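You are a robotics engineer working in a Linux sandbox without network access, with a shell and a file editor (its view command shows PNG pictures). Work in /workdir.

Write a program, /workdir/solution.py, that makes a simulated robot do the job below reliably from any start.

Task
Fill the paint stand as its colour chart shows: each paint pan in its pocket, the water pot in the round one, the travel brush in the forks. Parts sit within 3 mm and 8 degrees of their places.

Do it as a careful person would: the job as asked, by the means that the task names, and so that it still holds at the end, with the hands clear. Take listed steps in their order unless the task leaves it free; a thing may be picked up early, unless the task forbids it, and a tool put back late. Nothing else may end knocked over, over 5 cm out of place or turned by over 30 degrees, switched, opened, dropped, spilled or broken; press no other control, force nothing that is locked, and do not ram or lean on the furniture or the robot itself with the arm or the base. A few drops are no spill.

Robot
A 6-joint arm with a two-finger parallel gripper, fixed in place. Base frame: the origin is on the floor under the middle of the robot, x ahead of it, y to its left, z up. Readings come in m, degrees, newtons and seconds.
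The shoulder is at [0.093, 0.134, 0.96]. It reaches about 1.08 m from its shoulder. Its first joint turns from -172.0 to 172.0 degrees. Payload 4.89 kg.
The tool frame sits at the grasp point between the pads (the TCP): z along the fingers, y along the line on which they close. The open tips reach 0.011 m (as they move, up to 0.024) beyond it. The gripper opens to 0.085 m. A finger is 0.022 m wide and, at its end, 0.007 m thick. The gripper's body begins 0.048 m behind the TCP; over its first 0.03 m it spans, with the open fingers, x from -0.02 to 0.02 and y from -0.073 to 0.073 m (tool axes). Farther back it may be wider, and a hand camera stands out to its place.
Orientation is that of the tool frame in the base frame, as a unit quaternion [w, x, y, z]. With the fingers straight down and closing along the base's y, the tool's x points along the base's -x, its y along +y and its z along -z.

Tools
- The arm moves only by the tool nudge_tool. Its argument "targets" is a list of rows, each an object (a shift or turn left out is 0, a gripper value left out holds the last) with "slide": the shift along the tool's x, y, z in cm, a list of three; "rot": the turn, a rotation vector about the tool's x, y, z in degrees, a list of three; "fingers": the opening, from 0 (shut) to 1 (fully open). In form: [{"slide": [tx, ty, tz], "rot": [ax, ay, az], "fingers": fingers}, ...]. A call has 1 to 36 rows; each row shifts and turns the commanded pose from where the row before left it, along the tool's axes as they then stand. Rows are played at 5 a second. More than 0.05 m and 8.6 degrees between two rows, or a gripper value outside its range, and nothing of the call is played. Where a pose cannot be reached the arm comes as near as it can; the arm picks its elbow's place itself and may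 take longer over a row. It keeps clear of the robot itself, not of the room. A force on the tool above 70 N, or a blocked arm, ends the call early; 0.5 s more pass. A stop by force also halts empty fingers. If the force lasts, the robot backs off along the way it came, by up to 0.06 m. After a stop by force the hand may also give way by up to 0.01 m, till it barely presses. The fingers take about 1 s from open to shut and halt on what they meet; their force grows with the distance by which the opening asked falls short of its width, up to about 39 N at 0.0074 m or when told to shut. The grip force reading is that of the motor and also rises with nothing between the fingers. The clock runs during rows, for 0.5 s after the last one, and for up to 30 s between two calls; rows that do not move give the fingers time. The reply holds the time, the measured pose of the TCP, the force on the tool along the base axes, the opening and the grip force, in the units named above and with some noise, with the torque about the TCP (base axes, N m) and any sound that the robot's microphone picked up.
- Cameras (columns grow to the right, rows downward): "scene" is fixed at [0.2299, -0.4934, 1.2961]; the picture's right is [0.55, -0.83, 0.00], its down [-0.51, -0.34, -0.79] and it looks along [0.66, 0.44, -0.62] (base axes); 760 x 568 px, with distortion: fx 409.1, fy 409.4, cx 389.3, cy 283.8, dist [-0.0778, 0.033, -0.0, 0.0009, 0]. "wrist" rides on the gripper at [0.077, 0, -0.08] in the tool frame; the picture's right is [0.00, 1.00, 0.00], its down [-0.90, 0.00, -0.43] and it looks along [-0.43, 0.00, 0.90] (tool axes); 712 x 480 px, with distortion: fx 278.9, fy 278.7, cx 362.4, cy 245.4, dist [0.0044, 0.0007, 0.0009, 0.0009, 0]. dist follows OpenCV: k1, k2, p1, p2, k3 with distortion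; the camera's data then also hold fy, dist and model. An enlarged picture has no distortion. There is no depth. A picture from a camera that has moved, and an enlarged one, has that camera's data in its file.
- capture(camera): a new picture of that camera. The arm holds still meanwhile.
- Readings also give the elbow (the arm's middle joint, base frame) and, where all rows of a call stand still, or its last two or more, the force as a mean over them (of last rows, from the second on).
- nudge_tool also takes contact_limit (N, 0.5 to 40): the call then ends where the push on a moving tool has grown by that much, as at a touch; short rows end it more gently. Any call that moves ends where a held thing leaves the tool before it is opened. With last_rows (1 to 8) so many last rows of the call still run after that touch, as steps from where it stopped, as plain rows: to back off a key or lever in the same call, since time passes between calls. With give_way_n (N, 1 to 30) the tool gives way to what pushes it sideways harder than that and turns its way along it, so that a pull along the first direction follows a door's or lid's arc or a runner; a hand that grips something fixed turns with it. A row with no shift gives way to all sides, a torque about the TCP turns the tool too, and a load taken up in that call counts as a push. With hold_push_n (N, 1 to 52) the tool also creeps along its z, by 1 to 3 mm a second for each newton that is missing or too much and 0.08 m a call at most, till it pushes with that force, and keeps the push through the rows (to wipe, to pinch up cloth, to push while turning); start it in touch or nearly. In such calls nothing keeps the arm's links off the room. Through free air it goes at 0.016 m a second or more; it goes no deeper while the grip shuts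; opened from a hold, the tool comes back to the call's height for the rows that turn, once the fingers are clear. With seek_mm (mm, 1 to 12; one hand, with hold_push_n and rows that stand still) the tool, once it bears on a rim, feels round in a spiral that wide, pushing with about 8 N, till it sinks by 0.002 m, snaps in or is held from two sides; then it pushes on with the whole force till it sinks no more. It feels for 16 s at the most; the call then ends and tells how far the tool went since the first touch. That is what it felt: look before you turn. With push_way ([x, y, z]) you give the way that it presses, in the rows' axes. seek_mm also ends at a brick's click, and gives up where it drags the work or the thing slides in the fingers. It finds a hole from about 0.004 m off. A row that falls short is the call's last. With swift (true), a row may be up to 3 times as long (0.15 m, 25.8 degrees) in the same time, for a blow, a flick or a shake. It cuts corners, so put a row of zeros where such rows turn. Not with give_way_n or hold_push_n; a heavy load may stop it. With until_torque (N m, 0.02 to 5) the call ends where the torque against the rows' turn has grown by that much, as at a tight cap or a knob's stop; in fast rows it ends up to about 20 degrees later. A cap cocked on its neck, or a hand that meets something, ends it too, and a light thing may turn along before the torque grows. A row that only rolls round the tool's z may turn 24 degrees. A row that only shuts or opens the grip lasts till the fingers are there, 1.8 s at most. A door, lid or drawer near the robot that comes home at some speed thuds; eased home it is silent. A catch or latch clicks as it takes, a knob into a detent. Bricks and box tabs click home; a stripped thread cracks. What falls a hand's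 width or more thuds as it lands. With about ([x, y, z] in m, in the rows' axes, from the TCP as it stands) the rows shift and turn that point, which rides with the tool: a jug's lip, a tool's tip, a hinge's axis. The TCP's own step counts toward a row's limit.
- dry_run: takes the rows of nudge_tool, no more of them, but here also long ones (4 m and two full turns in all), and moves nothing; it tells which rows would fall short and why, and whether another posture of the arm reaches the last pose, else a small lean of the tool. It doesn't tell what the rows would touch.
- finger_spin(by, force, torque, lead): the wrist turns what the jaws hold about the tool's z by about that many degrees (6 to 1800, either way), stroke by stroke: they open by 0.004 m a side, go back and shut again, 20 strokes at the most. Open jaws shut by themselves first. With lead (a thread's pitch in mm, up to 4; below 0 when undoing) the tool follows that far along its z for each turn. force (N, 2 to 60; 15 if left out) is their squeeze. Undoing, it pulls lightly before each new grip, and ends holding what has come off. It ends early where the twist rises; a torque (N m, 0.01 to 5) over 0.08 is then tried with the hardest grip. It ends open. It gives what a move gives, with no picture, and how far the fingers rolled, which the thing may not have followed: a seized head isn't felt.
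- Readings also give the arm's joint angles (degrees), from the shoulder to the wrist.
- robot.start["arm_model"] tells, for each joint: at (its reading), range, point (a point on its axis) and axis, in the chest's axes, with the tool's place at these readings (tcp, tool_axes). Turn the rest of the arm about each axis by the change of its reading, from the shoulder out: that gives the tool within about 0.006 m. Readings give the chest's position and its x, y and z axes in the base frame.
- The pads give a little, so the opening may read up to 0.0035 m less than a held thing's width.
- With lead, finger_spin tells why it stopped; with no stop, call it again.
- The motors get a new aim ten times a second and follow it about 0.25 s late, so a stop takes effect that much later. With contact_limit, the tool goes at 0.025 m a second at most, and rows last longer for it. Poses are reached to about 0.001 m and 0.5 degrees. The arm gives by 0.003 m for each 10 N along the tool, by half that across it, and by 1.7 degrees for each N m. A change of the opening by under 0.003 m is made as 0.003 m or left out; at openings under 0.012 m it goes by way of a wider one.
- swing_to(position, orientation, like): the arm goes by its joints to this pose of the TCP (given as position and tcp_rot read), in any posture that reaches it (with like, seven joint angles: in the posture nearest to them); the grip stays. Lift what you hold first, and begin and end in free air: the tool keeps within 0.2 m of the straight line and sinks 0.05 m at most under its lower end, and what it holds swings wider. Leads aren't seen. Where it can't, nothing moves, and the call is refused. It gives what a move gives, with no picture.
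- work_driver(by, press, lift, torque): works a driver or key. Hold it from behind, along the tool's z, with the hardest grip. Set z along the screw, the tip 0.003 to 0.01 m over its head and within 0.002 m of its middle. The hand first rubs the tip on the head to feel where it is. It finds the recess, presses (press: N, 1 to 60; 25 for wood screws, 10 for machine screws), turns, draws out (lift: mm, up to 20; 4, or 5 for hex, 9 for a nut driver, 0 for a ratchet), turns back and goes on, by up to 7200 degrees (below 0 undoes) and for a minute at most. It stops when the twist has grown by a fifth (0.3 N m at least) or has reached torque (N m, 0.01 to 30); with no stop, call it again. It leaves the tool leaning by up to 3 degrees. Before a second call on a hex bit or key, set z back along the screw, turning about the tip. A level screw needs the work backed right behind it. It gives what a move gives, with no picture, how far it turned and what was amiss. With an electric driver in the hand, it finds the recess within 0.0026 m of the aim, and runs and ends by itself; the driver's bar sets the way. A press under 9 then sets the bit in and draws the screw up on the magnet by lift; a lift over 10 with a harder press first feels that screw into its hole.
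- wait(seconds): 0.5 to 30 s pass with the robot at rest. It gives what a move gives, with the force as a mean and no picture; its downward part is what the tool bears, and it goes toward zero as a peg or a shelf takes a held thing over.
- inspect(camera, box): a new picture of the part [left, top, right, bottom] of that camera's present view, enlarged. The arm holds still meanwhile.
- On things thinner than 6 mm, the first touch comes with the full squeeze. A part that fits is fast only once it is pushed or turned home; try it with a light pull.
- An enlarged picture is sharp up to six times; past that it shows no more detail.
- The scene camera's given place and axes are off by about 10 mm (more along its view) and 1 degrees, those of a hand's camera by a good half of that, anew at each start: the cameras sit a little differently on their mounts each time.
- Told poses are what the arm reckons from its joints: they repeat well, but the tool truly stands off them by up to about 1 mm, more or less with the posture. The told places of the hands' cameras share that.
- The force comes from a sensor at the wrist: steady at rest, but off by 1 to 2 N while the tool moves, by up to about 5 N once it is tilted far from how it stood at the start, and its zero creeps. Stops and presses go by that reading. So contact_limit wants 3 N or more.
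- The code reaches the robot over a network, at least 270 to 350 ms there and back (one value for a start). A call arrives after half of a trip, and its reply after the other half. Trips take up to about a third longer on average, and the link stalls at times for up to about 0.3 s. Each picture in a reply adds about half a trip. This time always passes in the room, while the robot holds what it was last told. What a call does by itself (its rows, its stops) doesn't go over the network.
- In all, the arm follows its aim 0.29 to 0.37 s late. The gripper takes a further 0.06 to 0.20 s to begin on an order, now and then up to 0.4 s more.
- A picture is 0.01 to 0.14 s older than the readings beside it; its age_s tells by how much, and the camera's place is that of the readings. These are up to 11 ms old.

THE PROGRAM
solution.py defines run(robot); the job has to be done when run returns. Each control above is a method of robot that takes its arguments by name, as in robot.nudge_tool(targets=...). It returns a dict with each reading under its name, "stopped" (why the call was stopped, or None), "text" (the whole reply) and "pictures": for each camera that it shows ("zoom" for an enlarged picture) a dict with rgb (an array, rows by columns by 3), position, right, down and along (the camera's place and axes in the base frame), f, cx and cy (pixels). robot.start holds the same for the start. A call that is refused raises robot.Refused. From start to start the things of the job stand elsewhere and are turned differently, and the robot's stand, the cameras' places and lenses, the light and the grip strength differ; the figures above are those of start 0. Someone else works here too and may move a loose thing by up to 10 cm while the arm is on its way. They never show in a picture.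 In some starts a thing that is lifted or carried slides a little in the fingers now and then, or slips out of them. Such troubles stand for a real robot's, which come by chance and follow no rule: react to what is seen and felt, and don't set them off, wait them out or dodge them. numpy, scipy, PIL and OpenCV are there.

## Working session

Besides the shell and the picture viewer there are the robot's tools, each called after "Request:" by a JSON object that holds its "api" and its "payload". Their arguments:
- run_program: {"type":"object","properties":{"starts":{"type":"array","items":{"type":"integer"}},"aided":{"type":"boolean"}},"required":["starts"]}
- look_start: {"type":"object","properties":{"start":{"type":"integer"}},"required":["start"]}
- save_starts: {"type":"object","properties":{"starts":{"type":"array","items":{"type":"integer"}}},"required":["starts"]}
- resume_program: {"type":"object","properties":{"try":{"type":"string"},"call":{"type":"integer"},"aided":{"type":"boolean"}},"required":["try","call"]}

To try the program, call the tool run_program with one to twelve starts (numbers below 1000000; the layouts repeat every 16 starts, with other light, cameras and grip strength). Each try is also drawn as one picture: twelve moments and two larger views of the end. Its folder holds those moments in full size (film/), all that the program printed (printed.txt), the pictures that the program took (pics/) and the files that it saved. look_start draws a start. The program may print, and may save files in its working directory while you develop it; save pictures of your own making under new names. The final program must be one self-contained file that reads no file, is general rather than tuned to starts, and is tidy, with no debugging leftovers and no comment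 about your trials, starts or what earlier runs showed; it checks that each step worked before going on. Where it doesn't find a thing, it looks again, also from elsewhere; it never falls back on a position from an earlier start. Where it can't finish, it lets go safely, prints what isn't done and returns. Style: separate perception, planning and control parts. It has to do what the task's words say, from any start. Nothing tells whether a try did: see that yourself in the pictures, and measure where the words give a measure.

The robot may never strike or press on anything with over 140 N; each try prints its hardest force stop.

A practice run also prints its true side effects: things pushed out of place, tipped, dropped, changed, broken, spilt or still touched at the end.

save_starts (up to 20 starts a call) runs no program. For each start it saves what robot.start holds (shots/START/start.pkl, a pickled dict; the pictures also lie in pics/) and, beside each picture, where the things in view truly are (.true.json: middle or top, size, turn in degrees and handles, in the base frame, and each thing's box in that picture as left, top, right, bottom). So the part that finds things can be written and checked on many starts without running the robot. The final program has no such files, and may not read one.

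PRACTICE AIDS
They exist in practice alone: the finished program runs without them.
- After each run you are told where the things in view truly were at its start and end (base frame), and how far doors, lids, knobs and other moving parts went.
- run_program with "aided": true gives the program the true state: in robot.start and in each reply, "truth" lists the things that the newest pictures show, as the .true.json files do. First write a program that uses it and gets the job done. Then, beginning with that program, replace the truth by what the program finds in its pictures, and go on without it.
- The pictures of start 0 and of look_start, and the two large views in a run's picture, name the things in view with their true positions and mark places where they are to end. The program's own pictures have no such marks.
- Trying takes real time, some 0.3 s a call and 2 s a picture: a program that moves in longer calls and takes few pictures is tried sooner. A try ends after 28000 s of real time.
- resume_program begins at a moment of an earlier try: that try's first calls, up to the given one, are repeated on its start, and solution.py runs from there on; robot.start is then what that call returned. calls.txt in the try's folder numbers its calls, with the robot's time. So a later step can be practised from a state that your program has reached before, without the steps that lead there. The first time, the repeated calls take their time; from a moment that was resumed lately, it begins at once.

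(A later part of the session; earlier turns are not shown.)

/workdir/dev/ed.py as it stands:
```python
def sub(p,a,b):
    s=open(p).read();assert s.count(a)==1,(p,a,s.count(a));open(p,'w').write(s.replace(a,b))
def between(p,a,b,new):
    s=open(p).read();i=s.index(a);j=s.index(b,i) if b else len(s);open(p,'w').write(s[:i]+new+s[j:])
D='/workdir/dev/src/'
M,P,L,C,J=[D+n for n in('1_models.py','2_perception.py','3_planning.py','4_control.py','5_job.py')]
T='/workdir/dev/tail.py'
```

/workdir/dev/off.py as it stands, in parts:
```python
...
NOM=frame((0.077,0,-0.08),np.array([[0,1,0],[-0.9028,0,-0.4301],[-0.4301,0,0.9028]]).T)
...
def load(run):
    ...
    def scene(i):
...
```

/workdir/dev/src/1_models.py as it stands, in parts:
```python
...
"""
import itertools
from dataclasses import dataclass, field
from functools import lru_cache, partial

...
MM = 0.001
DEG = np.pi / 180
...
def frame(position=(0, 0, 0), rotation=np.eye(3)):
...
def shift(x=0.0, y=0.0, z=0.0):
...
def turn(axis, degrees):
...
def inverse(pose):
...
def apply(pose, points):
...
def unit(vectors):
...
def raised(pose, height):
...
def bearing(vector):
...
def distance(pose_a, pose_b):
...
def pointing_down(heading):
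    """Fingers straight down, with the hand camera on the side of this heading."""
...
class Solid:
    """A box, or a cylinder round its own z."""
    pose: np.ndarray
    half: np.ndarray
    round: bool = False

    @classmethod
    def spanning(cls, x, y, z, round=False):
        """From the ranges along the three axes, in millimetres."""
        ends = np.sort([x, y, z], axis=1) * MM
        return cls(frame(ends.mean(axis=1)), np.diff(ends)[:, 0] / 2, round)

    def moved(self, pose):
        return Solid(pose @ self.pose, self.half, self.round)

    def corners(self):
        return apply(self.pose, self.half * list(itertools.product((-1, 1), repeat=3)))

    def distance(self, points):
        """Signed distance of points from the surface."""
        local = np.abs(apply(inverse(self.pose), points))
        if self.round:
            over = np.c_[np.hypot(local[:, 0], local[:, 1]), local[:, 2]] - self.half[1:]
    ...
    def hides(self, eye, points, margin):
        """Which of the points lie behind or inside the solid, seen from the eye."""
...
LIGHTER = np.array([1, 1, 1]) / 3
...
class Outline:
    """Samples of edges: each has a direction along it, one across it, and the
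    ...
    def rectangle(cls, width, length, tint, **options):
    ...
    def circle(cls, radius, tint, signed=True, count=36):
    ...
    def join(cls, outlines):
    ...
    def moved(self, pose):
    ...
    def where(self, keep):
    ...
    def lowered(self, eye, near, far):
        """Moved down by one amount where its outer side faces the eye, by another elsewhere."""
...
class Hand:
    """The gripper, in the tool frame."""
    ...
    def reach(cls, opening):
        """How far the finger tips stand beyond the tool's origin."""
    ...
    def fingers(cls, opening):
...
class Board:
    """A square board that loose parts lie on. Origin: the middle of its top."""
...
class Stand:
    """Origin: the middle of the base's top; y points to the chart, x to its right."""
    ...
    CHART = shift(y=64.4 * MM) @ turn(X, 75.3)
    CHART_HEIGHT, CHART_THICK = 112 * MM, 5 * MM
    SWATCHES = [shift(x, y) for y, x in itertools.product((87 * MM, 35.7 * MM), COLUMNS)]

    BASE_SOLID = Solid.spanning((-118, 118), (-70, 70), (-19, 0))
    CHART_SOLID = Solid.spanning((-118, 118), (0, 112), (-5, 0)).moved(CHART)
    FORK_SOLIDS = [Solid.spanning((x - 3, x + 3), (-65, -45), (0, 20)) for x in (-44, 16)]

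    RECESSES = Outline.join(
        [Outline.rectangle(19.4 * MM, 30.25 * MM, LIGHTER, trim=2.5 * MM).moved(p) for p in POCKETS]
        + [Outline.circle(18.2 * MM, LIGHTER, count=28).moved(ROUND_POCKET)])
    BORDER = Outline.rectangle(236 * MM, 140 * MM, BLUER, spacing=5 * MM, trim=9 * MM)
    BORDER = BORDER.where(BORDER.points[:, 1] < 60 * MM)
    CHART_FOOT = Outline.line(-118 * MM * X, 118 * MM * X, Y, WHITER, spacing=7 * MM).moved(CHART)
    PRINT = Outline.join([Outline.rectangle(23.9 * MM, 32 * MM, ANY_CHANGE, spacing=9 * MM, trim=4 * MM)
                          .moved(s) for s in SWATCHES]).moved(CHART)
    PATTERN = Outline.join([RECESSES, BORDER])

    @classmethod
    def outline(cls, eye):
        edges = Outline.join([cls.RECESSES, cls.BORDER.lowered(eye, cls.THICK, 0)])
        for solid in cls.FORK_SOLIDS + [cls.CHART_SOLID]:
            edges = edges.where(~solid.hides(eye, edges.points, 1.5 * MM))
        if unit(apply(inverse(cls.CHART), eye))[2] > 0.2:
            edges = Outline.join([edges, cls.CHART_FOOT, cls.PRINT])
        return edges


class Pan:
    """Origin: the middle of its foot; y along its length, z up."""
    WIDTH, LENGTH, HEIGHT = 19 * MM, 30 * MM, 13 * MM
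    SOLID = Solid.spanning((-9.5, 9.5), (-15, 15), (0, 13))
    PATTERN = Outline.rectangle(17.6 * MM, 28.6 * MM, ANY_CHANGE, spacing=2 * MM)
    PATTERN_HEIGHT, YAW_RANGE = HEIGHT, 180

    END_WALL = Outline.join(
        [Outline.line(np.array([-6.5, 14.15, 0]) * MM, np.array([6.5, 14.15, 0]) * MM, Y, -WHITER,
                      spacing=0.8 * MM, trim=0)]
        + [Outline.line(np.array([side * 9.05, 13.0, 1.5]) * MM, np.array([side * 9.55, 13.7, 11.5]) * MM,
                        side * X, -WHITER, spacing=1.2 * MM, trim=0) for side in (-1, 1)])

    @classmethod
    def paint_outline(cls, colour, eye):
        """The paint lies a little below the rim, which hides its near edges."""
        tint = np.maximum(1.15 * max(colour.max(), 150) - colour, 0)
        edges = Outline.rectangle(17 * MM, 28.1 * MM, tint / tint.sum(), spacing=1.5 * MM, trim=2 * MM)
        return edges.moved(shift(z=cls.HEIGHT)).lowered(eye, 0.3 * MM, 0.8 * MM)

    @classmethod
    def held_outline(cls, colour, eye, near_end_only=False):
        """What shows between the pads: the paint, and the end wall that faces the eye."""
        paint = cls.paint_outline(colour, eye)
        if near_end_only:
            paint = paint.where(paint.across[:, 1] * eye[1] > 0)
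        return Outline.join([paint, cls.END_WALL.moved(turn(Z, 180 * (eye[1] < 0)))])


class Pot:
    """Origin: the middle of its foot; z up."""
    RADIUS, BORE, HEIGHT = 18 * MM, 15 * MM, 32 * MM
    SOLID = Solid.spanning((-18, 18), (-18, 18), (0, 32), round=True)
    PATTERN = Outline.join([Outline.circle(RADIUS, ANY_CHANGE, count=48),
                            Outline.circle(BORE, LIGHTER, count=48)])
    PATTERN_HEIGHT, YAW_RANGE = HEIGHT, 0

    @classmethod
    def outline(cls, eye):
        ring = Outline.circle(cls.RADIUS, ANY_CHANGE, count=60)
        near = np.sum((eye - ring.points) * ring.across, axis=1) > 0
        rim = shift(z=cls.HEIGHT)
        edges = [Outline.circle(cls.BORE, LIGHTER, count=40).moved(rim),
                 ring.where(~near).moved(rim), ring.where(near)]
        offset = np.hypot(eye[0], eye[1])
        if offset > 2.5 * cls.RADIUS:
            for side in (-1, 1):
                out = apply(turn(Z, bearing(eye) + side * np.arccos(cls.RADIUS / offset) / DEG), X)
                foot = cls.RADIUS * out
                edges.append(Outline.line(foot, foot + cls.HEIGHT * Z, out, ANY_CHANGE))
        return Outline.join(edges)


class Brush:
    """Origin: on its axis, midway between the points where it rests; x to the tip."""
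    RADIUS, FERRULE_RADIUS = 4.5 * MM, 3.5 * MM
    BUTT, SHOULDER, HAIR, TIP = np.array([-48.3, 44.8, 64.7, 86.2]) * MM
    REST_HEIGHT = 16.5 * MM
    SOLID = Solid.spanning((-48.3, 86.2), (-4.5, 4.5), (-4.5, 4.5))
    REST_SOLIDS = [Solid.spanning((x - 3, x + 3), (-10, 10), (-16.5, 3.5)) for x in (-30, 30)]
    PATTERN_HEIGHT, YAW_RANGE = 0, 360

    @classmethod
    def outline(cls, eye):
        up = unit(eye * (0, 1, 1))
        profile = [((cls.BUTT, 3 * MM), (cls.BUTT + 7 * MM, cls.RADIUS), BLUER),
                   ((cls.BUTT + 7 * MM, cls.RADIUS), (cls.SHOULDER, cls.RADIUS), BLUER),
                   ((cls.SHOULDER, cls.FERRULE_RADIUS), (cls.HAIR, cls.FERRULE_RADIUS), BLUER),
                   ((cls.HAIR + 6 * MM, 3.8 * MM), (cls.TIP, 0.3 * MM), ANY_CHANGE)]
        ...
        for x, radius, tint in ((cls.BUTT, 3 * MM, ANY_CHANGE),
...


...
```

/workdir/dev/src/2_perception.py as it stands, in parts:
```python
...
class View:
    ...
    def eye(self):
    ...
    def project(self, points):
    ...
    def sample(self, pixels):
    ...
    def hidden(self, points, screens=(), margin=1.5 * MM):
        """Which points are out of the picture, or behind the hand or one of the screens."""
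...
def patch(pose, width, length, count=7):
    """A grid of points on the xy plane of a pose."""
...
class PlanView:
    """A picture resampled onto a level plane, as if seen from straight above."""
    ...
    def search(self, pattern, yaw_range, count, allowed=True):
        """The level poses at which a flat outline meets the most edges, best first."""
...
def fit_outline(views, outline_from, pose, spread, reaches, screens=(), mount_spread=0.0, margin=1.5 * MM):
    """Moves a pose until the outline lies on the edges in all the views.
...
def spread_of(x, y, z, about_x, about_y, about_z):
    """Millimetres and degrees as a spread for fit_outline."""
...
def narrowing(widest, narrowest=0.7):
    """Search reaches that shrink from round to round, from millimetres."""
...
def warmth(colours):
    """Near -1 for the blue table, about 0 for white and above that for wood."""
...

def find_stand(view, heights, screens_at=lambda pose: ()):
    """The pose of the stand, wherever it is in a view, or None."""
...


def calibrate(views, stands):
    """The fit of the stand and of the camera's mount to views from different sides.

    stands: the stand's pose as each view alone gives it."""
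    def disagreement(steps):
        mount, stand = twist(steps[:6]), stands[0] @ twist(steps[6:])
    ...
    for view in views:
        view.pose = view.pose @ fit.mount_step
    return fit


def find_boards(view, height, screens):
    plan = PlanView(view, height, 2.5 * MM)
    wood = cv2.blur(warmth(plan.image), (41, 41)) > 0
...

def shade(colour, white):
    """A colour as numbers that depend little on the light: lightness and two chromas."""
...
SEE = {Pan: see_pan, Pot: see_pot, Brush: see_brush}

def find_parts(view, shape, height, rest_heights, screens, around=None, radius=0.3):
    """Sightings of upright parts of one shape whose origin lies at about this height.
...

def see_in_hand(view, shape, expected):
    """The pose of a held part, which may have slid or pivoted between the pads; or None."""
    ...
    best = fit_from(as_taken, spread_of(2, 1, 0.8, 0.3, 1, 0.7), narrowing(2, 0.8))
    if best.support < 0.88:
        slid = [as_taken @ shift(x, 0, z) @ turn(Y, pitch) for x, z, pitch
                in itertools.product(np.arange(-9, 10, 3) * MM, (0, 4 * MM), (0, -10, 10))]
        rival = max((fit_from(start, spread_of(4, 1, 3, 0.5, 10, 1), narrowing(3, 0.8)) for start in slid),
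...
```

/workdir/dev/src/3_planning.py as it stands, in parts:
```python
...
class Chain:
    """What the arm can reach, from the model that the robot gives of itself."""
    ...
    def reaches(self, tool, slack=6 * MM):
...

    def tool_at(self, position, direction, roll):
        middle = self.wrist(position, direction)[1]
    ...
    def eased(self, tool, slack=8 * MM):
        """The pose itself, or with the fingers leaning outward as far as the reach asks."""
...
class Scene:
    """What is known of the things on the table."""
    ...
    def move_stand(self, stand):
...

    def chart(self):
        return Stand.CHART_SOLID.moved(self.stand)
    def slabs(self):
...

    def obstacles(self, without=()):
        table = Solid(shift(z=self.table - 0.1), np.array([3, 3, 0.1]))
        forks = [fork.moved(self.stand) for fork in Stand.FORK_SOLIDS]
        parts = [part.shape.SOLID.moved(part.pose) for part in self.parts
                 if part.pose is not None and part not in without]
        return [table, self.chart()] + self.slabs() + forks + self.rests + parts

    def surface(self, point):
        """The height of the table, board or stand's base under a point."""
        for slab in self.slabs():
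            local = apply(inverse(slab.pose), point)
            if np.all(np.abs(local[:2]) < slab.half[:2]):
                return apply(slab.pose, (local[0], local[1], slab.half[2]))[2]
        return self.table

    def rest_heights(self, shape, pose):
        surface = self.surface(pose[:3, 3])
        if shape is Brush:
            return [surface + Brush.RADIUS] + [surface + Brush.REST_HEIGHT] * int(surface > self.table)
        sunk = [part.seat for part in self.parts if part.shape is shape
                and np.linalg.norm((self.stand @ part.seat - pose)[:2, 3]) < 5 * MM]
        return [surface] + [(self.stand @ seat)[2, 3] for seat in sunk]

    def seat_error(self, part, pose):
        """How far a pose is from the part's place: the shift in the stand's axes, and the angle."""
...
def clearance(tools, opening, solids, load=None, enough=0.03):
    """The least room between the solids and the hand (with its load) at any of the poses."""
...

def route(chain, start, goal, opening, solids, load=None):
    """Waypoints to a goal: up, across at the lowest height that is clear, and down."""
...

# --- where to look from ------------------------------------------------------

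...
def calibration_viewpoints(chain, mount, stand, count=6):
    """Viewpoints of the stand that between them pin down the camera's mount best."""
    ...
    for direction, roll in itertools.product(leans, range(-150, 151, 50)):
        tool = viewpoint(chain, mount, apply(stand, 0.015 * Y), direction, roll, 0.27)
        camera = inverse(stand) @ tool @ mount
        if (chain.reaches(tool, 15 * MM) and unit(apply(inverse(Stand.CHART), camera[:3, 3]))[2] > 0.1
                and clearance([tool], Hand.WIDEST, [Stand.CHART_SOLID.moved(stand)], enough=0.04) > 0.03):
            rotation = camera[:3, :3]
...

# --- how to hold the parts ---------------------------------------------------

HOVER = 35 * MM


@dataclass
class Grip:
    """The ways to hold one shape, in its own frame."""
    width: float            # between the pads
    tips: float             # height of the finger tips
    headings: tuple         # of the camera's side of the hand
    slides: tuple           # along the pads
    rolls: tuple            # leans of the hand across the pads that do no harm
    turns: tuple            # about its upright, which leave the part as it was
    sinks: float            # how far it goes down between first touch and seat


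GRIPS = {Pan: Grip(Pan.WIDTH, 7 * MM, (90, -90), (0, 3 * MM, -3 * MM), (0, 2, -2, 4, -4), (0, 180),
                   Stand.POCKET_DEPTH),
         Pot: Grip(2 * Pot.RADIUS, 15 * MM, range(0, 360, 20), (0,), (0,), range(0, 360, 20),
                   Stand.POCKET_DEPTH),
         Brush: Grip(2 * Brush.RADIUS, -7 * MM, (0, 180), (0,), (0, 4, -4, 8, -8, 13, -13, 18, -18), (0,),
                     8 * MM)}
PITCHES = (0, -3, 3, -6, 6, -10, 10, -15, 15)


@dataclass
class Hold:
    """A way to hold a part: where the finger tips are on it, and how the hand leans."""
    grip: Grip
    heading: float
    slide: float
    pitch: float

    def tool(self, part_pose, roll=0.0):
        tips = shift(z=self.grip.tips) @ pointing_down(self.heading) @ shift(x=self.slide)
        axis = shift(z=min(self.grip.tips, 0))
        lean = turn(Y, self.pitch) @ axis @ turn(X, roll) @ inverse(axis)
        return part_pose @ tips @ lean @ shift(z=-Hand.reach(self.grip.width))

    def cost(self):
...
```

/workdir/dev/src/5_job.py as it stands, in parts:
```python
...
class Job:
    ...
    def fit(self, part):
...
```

View /tmp/a.png

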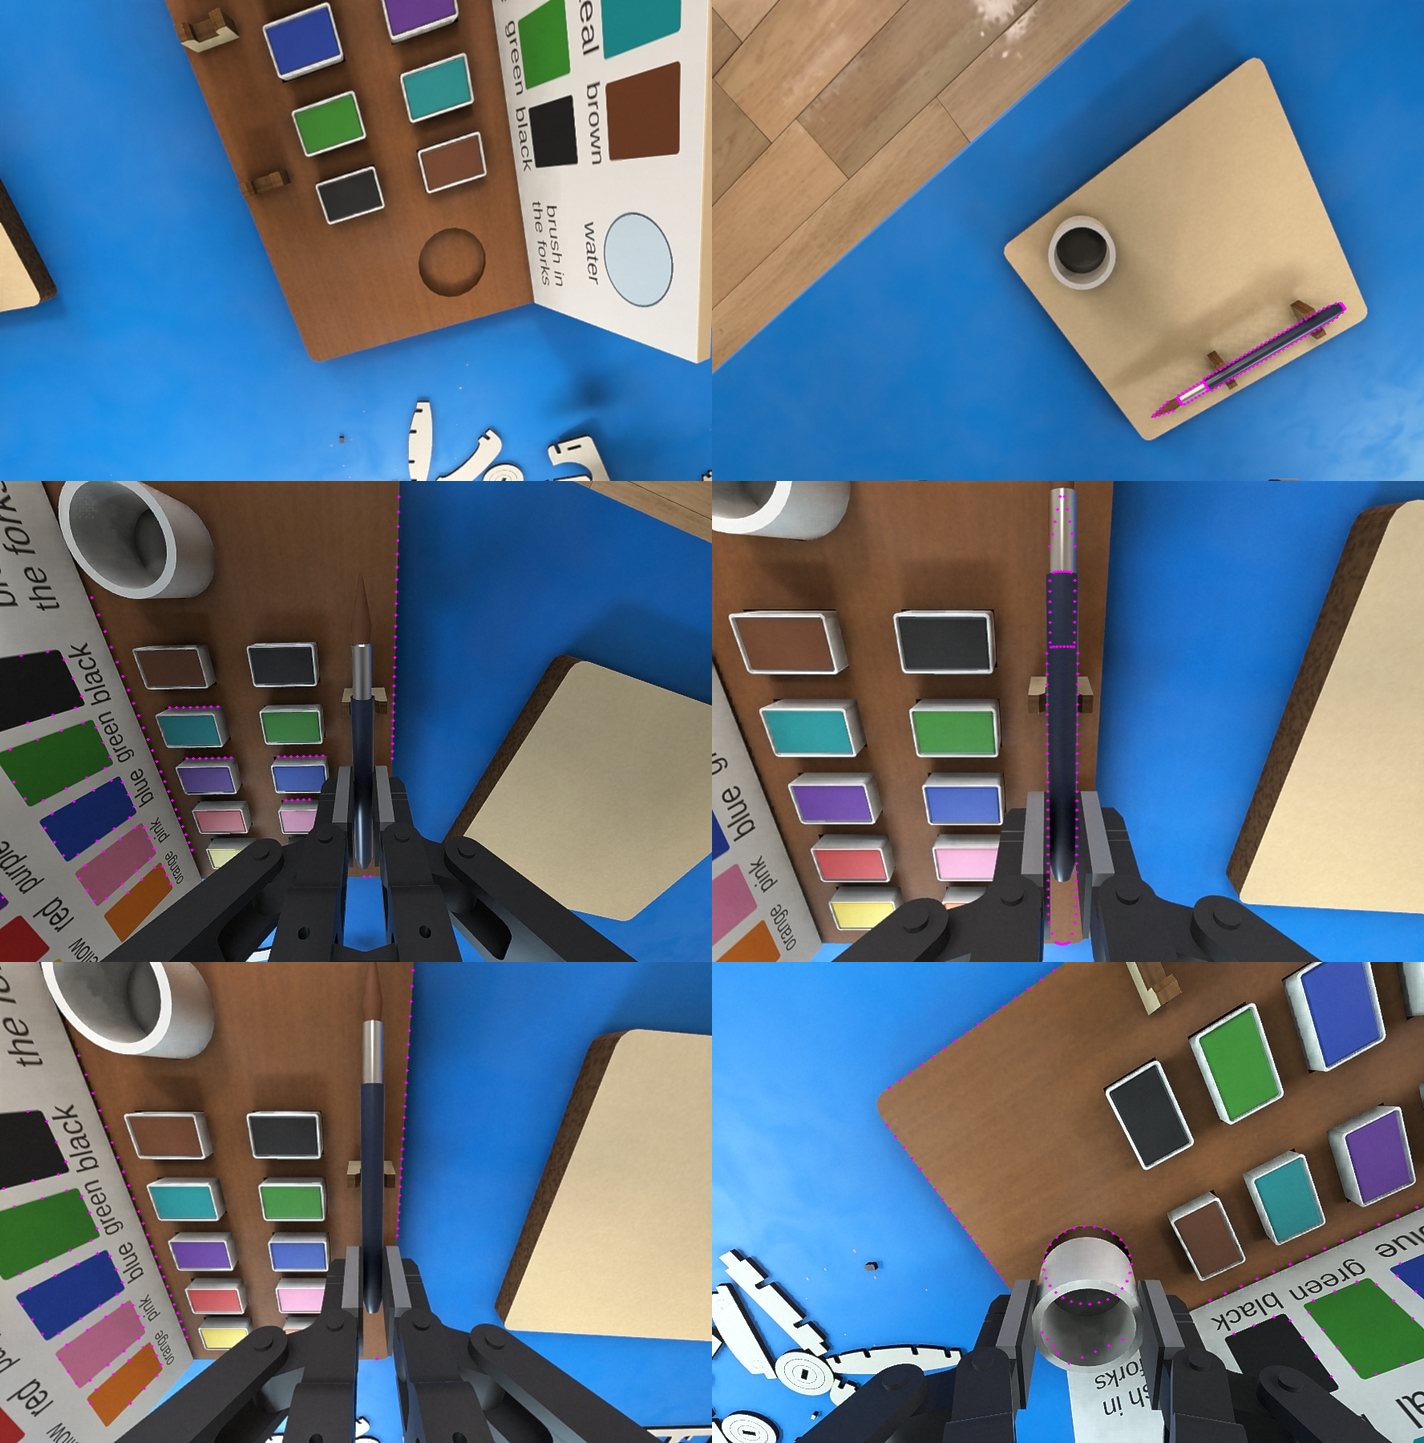

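```bash
cd /workdir/dev; cp -r src src_v1; python3 - <<'E'
from ed import *
# ---------------- models
sub(M,"import itertools\nfrom dataclasses import dataclass, field\n","import copy\nimport itertools\nfrom dataclasses import dataclass, field, replace\n")
between(M,"    RECESSES = Outline.join(","    BORDER = Outline.rectangle",'''    RECESSES = [Outline.rectangle(19.4 * MM, 30.25 * MM, LIGHTER, trim=2.5 * MM).moved(p) for p in POCKETS]
    RECESSES.append(Outline.circle(18.2 * MM, LIGHTER, count=28).moved(ROUND_POCKET))
''')
between(M,"    PATTERN = Outline.join([RECESSES, BORDER])","        for solid in cls.FORK_SOLIDS",'''
    @classmethod
    def empty_recesses(cls, filled):
        return [recess for k, recess in enumerate(cls.RECESSES) if k not in filled]

    @classmethod
    def outline(cls, eye, filled=()):
        edges = Outline.join(cls.empty_recesses(filled) + [cls.BORDER.lowered(eye, cls.THICK, 0)])
''')
sub(M,"    PATTERN_HEIGHT, YAW_RANGE = HEIGHT, 180\n","    PATTERN_HEIGHT, YAW_RANGE, SLIDE = HEIGHT, 180, 12 * MM\n")
sub(M,"    PATTERN_HEIGHT, YAW_RANGE = HEIGHT, 0\n","    PATTERN_HEIGHT, YAW_RANGE, SLIDE = HEIGHT, 0, 9 * MM\n")
sub(M,"    PATTERN_HEIGHT, YAW_RANGE = 0, 360\n","    PATTERN_HEIGHT, YAW_RANGE, SLIDE = 0, 360, 33 * MM\n")
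# ---------------- perception
between(P,"def find_stand(","def calibrate(",'''def find_stand(view, height, filled=()):
    """The pose of the stand, wherever it is in a view, or None."""
    plan = PlanView(view, height, 2 * MM)
    wood = cv2.blur(warmth(plan.image), (31, 31)) > 0.08
    fits = [fit_outline([view], partial(Stand.outline, filled=filled), pose, spread_of(9, 9, 20, 0.7, 0.7, 5),
                        narrowing(6, 1.2))
            for pose in plan.search(Outline.join(Stand.empty_recesses(filled) + [Stand.BORDER]), 360, 4, wood)]
    fits = [fit for fit in fits if fit.support > 0.7 and fit.seen > 0.25]
    return max(fits, key=lambda fit: fit.support * np.sqrt(fit.seen)).pose if fits else None


''')
between(P,"def calibrate(","    def disagreement",'''def calibrate(views, stands):
    """Fits the stand and the camera's mount to views from different sides, and corrects the views.

    stands: the stand's pose as each view alone gives it. Returns its pose, or None if they disagree."""
''')
sub(P,"""        view.pose = view.pose @ fit.mount_step
    return fit
""","""        view.pose = view.pose @ fit.mount_step
    checks = [fit_outline([view], Stand.outline, fit.pose, spread_of(1, 1, 1, 0.3, 0.3, 0.3), narrowing(1.2))
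              for view in views]
    agreed = all(check.support > 0.75 and distance(check.pose, fit.pose) < 1.5 * MM for check in checks)
    return fit.pose if agreed else None
""")
sub(P,"def shade(colour, white):",'''def find_clutter(views, around, screens):
    """The points of the table round a place, 5 mm apart, that are seen not to be bare."""
    points = patch(frame(around), 0.6, 0.6, 121)
    votes = sum(np.where(warmth(view.sample(view.project(points))) < -0.2, 1, -1) * ~view.hidden(points, screens)
                for view in views)
    return points[votes < 0]


def shade(colour, white):''')
between(P,"def find_parts(","def see_in_hand",'''def see_resting(view, shape, near, rest_heights, screens):
    """A sighting of an upright part at about this pose, or None.

    Its size tells its distance only roughly; of rest_heights(pose), the heights
    at which it could rest at that place, the nearest is taken if it is near."""
    sighting = SEE[shape](view, near, spread_of(9, 9, 15, 0, 0, 8), narrowing(2.5, 0.8), screens)
    if sighting:
        ray = apply(sighting.pose, shape.PATTERN_HEIGHT * Z) - view.eye
        shares = [(rest - sighting.pose[2, 3]) / ray[2] for rest in rest_heights(sighting.pose)]
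        share = min(shares, key=abs)
        if abs(share) < 0.055:
            sighting.pose = frame(share * ray) @ sighting.pose
    return sighting


def find_parts(view, shape, height, rest_heights, screens, around=None, radius=0.3):
    """Sightings of upright parts of one shape whose origin lies at about this height."""
    plan = PlanView(view, height + shape.PATTERN_HEIGHT, 1 * MM, around, radius)
    allowed = True
    if shape is Brush:
        smooth = cv2.blur(plan.image, (5, 5))
        allowed = (smooth[..., 0] < smooth[..., 2] + 8) & (smooth.max(axis=2) < 170)
    sightings = []
    for pose in plan.search(shape.PATTERN, shape.YAW_RANGE, 24 if shape is Pan else 4, allowed):
        sighting = see_resting(view, shape, raised(pose, -shape.PATTERN_HEIGHT), rest_heights, screens)
        if sighting and all(distance(sighting.pose, other.pose) > 12 * MM for other in sightings):
            sightings.append(sighting)
    return sightings


''')
sub(P,"    if best.support < 0.88:","    if best.support < 0.88 or shape is Brush:")
sub(P,"itertools.product(np.arange(-9, 10, 3) * MM, (0, 4 * MM), (0, -10, 10))]","itertools.product(np.arange(-shape.SLIDE, shape.SLIDE + MM, 3 * MM), (0, 4 * MM), (0, -10, 10))]")

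# ---------------- planning
sub(L,"    def tool_at(self",'''    def with_margin(self):
        """The same arm with less reach, to plan with something in hand."""
        chain = copy.copy(self)
        chain.stretch, chain.roll_limit = self.stretch - 8 * MM, self.roll_limit - 4
        return chain

    def tool_at(self''')
sub(L,"    def chart(self):",'''    def filled(self):
        return [k for k, part in enumerate(self.parts) if part.seated]

    def missing(self):
        return [part for part in self.parts if not part.seated]

    def part_solids(self, without=()):
        return [part.shape.SOLID.moved(part.pose) for part in self.parts
                if part.pose is not None and part not in without]

    def chart(self):''')
between(L,"    def obstacles(","    def seat_error",'''    def obstacles(self, without=()):
        table = Solid(shift(z=self.table - 0.1), np.array([3, 3, 0.1]))
        forks = [fork.moved(self.stand) for fork in Stand.FORK_SOLIDS]
        return [table, self.chart()] + self.slabs() + forks + self.rests + self.part_solids(without)

    def surfaces(self, point):
        """The heights that the ground under a point may have; a board may not have been seen yet."""
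        for slab in self.slabs():
            local = apply(inverse(slab.pose), point)
            if np.all(np.abs(local[:2]) < slab.half[:2]):
                return [apply(slab.pose, (local[0], local[1], slab.half[2]))[2]]
        return [self.table, self.table + Board.THICK]

    def rest_heights(self, shape, pose):
        """The heights at which a part could rest at the place of this pose."""
        surfaces = self.surfaces(pose[:3, 3])
        if shape is Brush:
            return [surface + Brush.RADIUS for surface in surfaces] + [surfaces[-1] + Brush.REST_HEIGHT]
        seats = [(self.stand @ part.seat)[:3, 3] for part in self.parts if part.shape is shape]
        return [seat[2] for seat in seats if np.linalg.norm((seat - pose[:3, 3])[:2]) < 5 * MM] or surfaces

''')
between(L,"def route(","# --- where to look from",'''def poses_along(chain, waypoints):
    """Poses close together on the way through the waypoints."""
    poses = waypoints[:1]
    for start, goal in zip(waypoints, waypoints[1:]):
        count = int(distance(start, goal) / 0.015 + abs(chain.roll(goal) - chain.roll(start)) / 10) + 1
        poses += [chain.between(start, goal, share) for share in np.arange(1, count + 1) / count]
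    return poses


def route(chain, start, goal, stand, room_at):
    """Waypoints to a goal: up, across at the lowest height that is clear, and down.

    room_at(poses): the least clearance of the hand and its load at these poses."""
    def way_up(end, height):
        """Straight up, or first away from the chart if that leans over the hand."""
        away = stand[:3, 1] * np.sign(apply(inverse(stand @ Stand.CHART), end[:3, 3])[2]) * -1
        ways = []
        for step in (0, 0.03, 0.06):
            out = chain.eased(frame(step * away) @ end) if step else end
            ways.append([end, out, chain.eased(raised(out, height - out[2, 3])) if height > out[2, 3] + MM else out])
            if room_at(poses_along(chain, ways[-1])) >= min(room_at([end]) - MM, 4 * MM):
                return ways[-1]
        return ways[0]

    for height in max(start[2, 3], goal[2, 3]) + np.arange(0, 0.2, 0.012):
        up, down = way_up(start, height), way_up(goal, height)[::-1]
        wanted = np.clip(room_at([up[-1], down[0]]) - MM, 2 * MM, 10 * MM)
        if room_at(poses_along(chain, [up[-1], down[0]])) >= wanted:
            break
    return up[1:] + down


''')
sub(L,"""        if (chain.reaches(tool, 15 * MM) and unit(apply(inverse(Stand.CHART), camera[:3, 3]))[2] > 0.1
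                and clearance([tool], Hand.WIDEST, [Stand.CHART_SOLID.moved(stand)], enough=0.04) > 0.03):""",
"""        lowest = apply(tool, Hand.skin(Hand.WIDEST)[0])[:, 2].min()
        if (chain.reaches(tool, 15 * MM) and unit(apply(inverse(Stand.CHART), camera[:3, 3]))[2] > 0.1
                and lowest > stand[2, 3] + Stand.CHART_HEIGHT + 10 * MM):""")
sub(L,"direction, roll, 0.27)","direction, roll, 0.29)")
between(L,"# --- how to hold the parts",None,'''# --- how to hold the parts ---------------------------------------------------

@dataclass
class Hold:
    """A way to have a part between the fingers."""
    held: np.ndarray        # the part's pose in the tool frame
    width: float
    pivot: float            # the height on the part about which the hand may roll
    cost: float

    def tool(self, part_pose, roll=0.0):
        pivot = shift(z=self.pivot)
        lean = turn(unit(np.cross(self.held[1, :3], Z)), roll)
        return part_pose @ pivot @ lean @ inverse(pivot) @ inverse(self.held)


def holds(width, tips, headings, slides, pitches, cost=0.0):
    """Holds with the finger tips at this height on the part, slid along it and pitched (mm, degrees)."""
    found = []
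    for heading, slide, pitch in itertools.product(headings, slides, pitches):
        height = tips + 9 * MM * abs(np.sin(pitch * DEG)) * (tips > 0)
        tool = (shift(z=height) @ pointing_down(heading) @ shift(x=slide * MM) @ turn(Y, pitch)
                @ shift(z=-Hand.reach(width)))
        found.append(Hold(inverse(tool), width, max(tips, 0), cost + 0.25 * abs(pitch) + 0.15 * abs(slide)))
    return found


def either_way(*values):
    return (0,) + tuple(sign * value for value in values for sign in (-1, 1))


@dataclass
class Handling:
    """How one shape is handled."""
    direct: list            # holds that can bring it into its seat
    awkward: list           # holds that only get it out of a tight or far place
    turns: tuple            # about its upright, which leave it as it was
    rolls: tuple            # of the hand across the pads, which do no harm
    round_in_pads: bool     # so that the hand may roll at the seat as well
    sinks: float            # between first touch and seat


PITCHES, STEEP_PITCHES = either_way(3, 6, 10, 15), either_way(8, 16, 24, 32)
HANDLING = {
    Pan: Handling(holds(Pan.WIDTH, 7 * MM, [90], either_way(3), PITCHES),
                  holds(Pan.WIDTH, 6 * MM, [90], either_way(7), STEEP_PITCHES)
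                  + holds(Pan.LENGTH, 6 * MM, [0], either_way(6), STEEP_PITCHES),
                  (0, 180), either_way(2, 4), False, Stand.POCKET_DEPTH),
    Pot: Handling(holds(2 * Pot.RADIUS, 15 * MM, [0], [0], PITCHES),
                  holds(2 * Pot.RADIUS, 18 * MM, [0], [0], STEEP_PITCHES),
                  tuple(range(0, 360, 20)), (0,), False, Stand.POCKET_DEPTH),
    Brush: Handling(holds(2 * Brush.RADIUS, -7 * MM, [0, 180], [0], PITCHES)
                    + holds(2 * Brush.RADIUS, -3 * MM, [0, 180], [0], either_way(3), cost=2),
                    holds(2 * Brush.RADIUS, -3 * MM, [0, 180], either_way(12, 30), either_way(4)),
                    (0,), either_way(4, 8, 13, 18, 24), True, 8 * MM)}


@dataclass
class Stop:
    """Where the hand takes a part or lets it go."""
    hold: Hold
    pose: np.ndarray        # of the part
    roll: float
    opening: float
    cost: float

    @property
    def tool(self):
        return self.hold.tool(self.pose, self.roll)

    def way_out(self):
        """From the stop straight up, then back along the fingers."""
        lifted = raised(self.tool, 10 * MM)
        return [self.tool, lifted, lifted @ shift(z=-12 * MM), lifted @ shift(z=-25 * MM)]


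def best_stop(chain, hold, poses, rolls, gaps, solids, roll_now=0.0, limit=np.inf):
    """The cheapest way to have the hand at one of the poses of a part, or None."""
    stops = []
    for roll, pose in itertools.product(rolls, poses):
        tool = hold.tool(pose, roll)
        if chain.reaches(tool):
            cost = abs(roll) * (0.6 if hold.pivot else 0.2) + abs(chain.roll(tool) - roll_now) / 300
            stops += [Stop(hold, pose, roll, hold.width + gap, cost + 0.3 * (gaps[0] - gap) / MM) for gap in gaps]
    best = None
    for stop in sorted(stops, key=lambda stop: stop.cost):
        if stop.cost >= limit:
            break
        way = stop.way_out()
        if all(chain.reaches(tool, 3 * MM) for tool in way) and clearance(way[:1], stop.opening, solids) > MM:
            room = clearance(way, stop.opening, solids, enough=5 * MM)
            stop.cost += 1.2 * max(4.5 - room / MM, 0)
            if room > MM and stop.cost < limit:
                best, limit = stop, stop.cost
    return best


def alike(shape, pose):
    return [pose @ turn(Z, angle) for angle in HANDLING[shape].turns]


def seat_stop(chain, stand, part, hold, roll_now=0.0):
    """How to bring a held part into its seat; the seats are spaced to let the fingers in."""
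    handling = HANDLING[part.shape]
    solids = [solid.moved(stand) for solid in [Stand.CHART_SOLID] + Stand.FORK_SOLIDS]
    camera_in_front = [stand @ seat for seat in alike(part.shape, part.seat) if hold.tool(seat)[1, 0] < 0.2]
    return best_stop(chain, hold, camera_in_front, handling.rolls if handling.round_in_pads else (0,),
                     (5 * MM,), solids, roll_now)


def open_stop(chain, scene, part, hold, poses, rolls, roll_now, limit=np.inf):
    """How to take a part, or set it down, away from its seat. Its ground may be all but touched."""
    ground = poses[0][2, 3] + (-Brush.RADIUS if part.shape is Brush else 0) + 2 * MM
    solids = [solid.moved(shift(z=-3 * MM)) if solid.corners()[:, 2].max() < ground else solid
              for solid in scene.obstacles(without=[part])]
    poses = [pose for pose in poses if not scene.chart().hides(
        apply(hold.tool(pose), Hand.CAMERA.pose[:3, 3]), pose[None, :3, 3], 5 * MM)[0]]
    return best_stop(chain, hold, poses, rolls, np.array([10, 7, 5]) * MM, solids, roll_now, limit)


def plan_transfer(chain, scene, part, pose, roll_now, limit=np.inf):
    """The pick from which a part at this pose gets into its seat most easily, or None."""
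    handling, best = HANDLING[part.shape], None
    for hold in sorted(handling.direct, key=lambda hold: hold.cost):
        place = seat_stop(chain, scene.stand, part, hold) if hold.cost < limit else None
        if place:
            spent = hold.cost + place.cost
            between = (roll_now + chain.roll(place.tool)) / 2
            pick = open_stop(chain, scene, part, hold, alike(part.shape, pose), handling.rolls, between, limit - spent)
            if pick:
                best, limit = pick, spent + pick.cost
    return best


def plan_rescue(chain, scene, part, roll_now):
    """Any pick that gets a part out of where it lies, or None."""
    handling, best, limit = HANDLING[part.shape], None, np.inf
    for hold in sorted(handling.awkward, key=lambda hold: hold.cost):
        pick = open_stop(chain, scene, part, hold, alike(part.shape, part.pose), handling.rolls + (-9, 9, -14, 14),
                         roll_now, limit - hold.cost)
        if pick:
            best, limit = pick, hold.cost + pick.cost
    return best


def plan_set_down(chain, scene, part, hold, tool):
    """Where to leave a held part so that it can be taken afresh for its seat, or None."""
    handling = HANDLING[part.shape]
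    lift = shift(z=Brush.RADIUS if part.shape is Brush else 0)
    spots = [apply(board, (x, y, 0)) for board in scene.boards
             for x, y in itertools.product(np.linspace(-0.055, 0.055, 5), repeat=2)]
    spots.sort(key=lambda spot: np.linalg.norm(spot - tool[:3, 3]))
    now = bearing((tool @ hold.held)[:3, 0])
    poses = [frame(spot) @ turn(Z, now + yaw) @ lift for spot in spots for yaw in either_way(30, 60, 90, 135)]
    others = [scene.chart()] + scene.rests + scene.part_solids([part])
    poses = (pose for pose in poses if min(
        other.distance(part.shape.SOLID.moved(pose).skin(8 * MM)).min() for other in others) > 12 * MM)
    if part.shape is Brush:
        poses = itertools.chain([scene.stand @ part.seat @ shift(x=x * MM) for x in (6, -6, 12, -12, -20)], poses)
    fallback = None
    for pose in poses:
        stop = open_stop(chain, scene, part, hold, [pose], handling.rolls if handling.round_in_pads else (0,),
                         chain.roll(tool), limit=6)
        if stop and plan_transfer(chain.with_margin(), scene, part, pose, 0.0, limit=8):
            return stop
        fallback = fallback or stop
    return fallback


# --- sliding the stand when the arm cannot get at its seats ------------------

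def out_of_reach(chain, stand, parts, dearest=np.inf):
    """The first of the parts whose seat no hold up to this cost reaches, or None."""
    for part in parts:
        if not any(seat_stop(chain, stand, part, hold) for hold in HANDLING[part.shape].direct if hold.cost < dearest):
            return part
    return None


def sliding(stand, goal):
    """Poses of the stand on its way over the table to a goal."""
    way, yaw = goal[:3, 3] - stand[:3, 3], bearing((goal @ inverse(stand))[:3, 0])
    count = int(np.linalg.norm(way) / 0.02 + abs(yaw) / 6) + 2
    return [frame(stand[:3, 3] + share * way * (1, 1, 0)) @ turn(Z, share * yaw) @ frame(rotation=stand[:3, :3])
            for share in np.linspace(0, 1, count)]


def slide_is_free(scene, way):
    """Whether the stand comes no nearer to the boards and loose parts than it safely may."""
    loose = scene.part_solids(without=[part for part in scene.parts if part.seated])
    loose = [solid for solid in loose if Stand.BASE_SOLID.moved(scene.stand).distance(solid.corners()).min() > 2 * MM]
    skin = np.vstack([Stand.BASE_SOLID.skin(15 * MM), Stand.CHART_SOLID.skin(25 * MM)])
    rooms = [min([solid.distance(apply(pose, skin)).min() for solid in scene.slabs()[1:] + loose], default=1)
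             for pose in way]
    return min(rooms) > min(rooms[0] - MM, rooms[-1] + 1, 5 * MM)


def plan_pinch(chain, way):
    """The tool pose, in the stand's frame, that holds the chart's top edge all along a way; or None."""
    options = itertools.product(either_way(30, 60, 90), either_way(15, 30), (0, 180))
    for x, pitch, side in sorted(options, key=lambda option: abs(option[0]) / 3 + abs(option[1])):
        tips = Stand.CHART @ shift(x * MM, Stand.CHART_HEIGHT - 24 * MM, -Stand.CHART_THICK / 2)
        pinch = tips @ turn(X, 90) @ turn(Z, side) @ turn(Y, pitch) @ shift(z=-Hand.reach(Stand.CHART_THICK))
        tools = [pose @ pinch @ shift(z=-back) for pose in way for back in (0, PINCH_BACK)]
        if all(map(chain.reaches, tools)) and np.ptp([chain.roll(tool) for tool in tools]) < 120:
            return pinch
    return None


PINCH_BACK = 50 * MM


def plan_slide(chain, scene, clutter):
    """The nearest pose of the stand, over bare table, at which all open seats are in easy reach; or None."""
    chain, parts = chain.with_margin(), scene.missing()
    footprint = Solid(np.eye(4), Stand.BASE_SOLID.half + (3 * MM, 3 * MM, 1))
    clutter = clutter[footprint.moved(scene.stand).distance(clutter) > 0]
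    moves = itertools.product(np.arange(-14, 15) * 0.01, np.arange(-8, 9) * 0.01, range(-45, 46, 5))
    costs = {move: 100 * np.hypot(*move[:2]) + abs(move[2]) / 5 for move in moves}
    best, least = None, np.inf
    for x, y, yaw in sorted(costs, key=costs.get):
        if costs[x, y, yaw] >= least:
            break
        goal = frame(scene.stand[:3, 3] + (x, y, 0)) @ turn(Z, yaw) @ frame(rotation=scene.stand[:3, :3])
        hardest = out_of_reach(chain, goal, parts, dearest=1)
        if hardest:
            parts.sort(key=lambda part: part is not hardest)
            continue
        way = sliding(scene.stand, goal)
        swept = np.any([footprint.moved(pose).distance(clutter) < 0 for pose in way], axis=0)
        cost = costs[x, y, yaw] + 0.1 * swept.sum()
        if cost < least and slide_is_free(scene, way) and plan_pinch(chain, way) is not None:
            best, least = goal, cost
    return best
''')
sub(L,"rooms[0] - MM, rooms[-1] + 1, 5 * MM","rooms[0] - MM, 5 * MM")
E
cat > t3.py <<'E'
from off import *
def mk(s):
    st=pickle.load(open(f'/workdir/shots/{s}/start.pkl','rb'));ch=Chain(st)
    T={x['name']:x for c in ('wrist','scene') for x in json.load(open(f'/workdir/shots/{s}/pics/000_{c}.true.json'))['things']}
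    stand=frame(np.r_[T['paint stand']['centre'][:2],.769])@turn(Z,T['paint stand']['yaw'])@shift(y=-.014)
    sc=Scene(stand,[None]*10)
    for p,n in zip(sc.parts,'yellow red purple teal brown orange pink blue green black'.split()):
        t=T[n+' paint pan'];p.pose=frame(np.r_[t['centre'][:2],.766])@turn(Z,t['yaw'])
    t=T['water pot'];sc.parts[10].pose=frame(np.r_[t['centre'][:2],.766])
    t=T['travel brush'];b=sc.parts[11].pose=frame(np.r_[t['centre'][:2],.7825])@turn(Z,t['yaw'])@shift(x=-.019)
    sc.rests=[r.moved(b) for r in Brush.REST_SOLIDS]
    sc.boards=[b@shift(.018,-.058,-.0165)]
    if 'pan board' in T: t=T['pan board'];sc.boards.append(frame(np.r_[t['centre'][:2],.766])@turn(Z,t['yaw']))
    else:
        c=np.array([p.pose[:3,3] for p,n in zip(sc.parts,range(10)) if n in (0,1,2,7,8,9)]);c=(c.max(0)+c.min(0))/2;sc.boards.append(frame(c))
    return ch,sc
def desc(r):
    up=inverse(r.hold.held);return f"w{r.hold.width*1e3:.0f}/c{r.hold.cost:.1f}/r{r.roll}/o{r.opening*1e3:.0f}/{r.cost:.1f}"
if __name__=='__main__':
  for s in map(int,sys.argv[1:]):
    ch,sc=mk(s);t0=time.time();msg=f'{s} views {len(calibration_viewpoints(ch,NOM,sc.stand))}'
    bad=out_of_reach(ch,sc.stand,sc.parts)
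    if bad:
        g=plan_slide(ch,sc,np.zeros((0,3)));msg+=f' OUT {bad.name} slide {None if g is None else (np.round((g-sc.stand)[:2,3],3),round(bearing((g@inverse(sc.stand))[:3,0])))} {time.time()-t0:.1f}s'
        if g is not None: sc.move_stand(g)
    for k,p in enumerate(sc.parts):
        t0=time.time();r=plan_transfer(ch,sc,p,p.pose,0)
        if r is None:
            r=plan_rescue(ch,sc,p,0);d=r and plan_set_down(ch,sc,p,r.hold,r.tool)
            msg+=f' [{k} RESCUE {r and desc(r)} -> {d and (round(distance(d.pose,p.pose),3),desc(plan_transfer(ch,sc,p,d.pose,0)))} {time.time()-t0:.1f}s]'
        elif r.cost+r.hold.cost>3: msg+=f' [{k} {desc(r)} {time.time()-t0:.1f}s]'
        p.pose=sc.stand@p.seat;p.seated=True
    print(msg,flush=True)
E
time python3 t3.py 0 1 2 3 4 5 6 7 8 9 10 11 12 13 14 15
```

```text
0 views 6
1 views 6
2 views 6 [1 w19/c0.8/r0/o29/3.3 0.8s] [5 RESCUE w30/c0.0/r0/o40/0.1 -> (np.float64(0.032), 'w19/c0.0/r0/o29/0.2') 4.2s]
3 views 6
4 views 6 OUT pan 2 of the back row slide (array([ 0.  , -0.01]), 10) 0.2s [0 w19/c1.2/r0/o29/3.7 0.6s] [3 w19/c3.0/r0/o29/0.2 0.7s] [4 w19/c0.8/r0/o26/4.5 1.1s] [6 w19/c3.8/r0/o29/0.3 1.0s]
5 views 6 [0 w19/c1.5/r0/o29/1.6 0.5s]
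6 views 6
7 views 6 [3 w19/c1.2/r4/o29/6.8 1.4s] [6 w19/c3.0/r0/o29/0.2 1.5s]
8 views 6
9 views 6
10 views 6 OUT pan 1 of the back row slide (array([-0.08,  0.01]), 0) 1.2s
11 views 6 [1 w19/c1.5/r2/o29/2.4 0.7s]
12 views 6 OUT pan 1 of the back row slide (array([0., 0.]), -10) 0.1s
13 views 6 [5 w19/c0.4/r0/o24/4.5 1.2s]
14 views 6 [0 w19/c1.5/r2/o29/2.6 0.6s]
15 views 6
real	0m24.072s
user	0m23.778s
sys	0m0.112s
```

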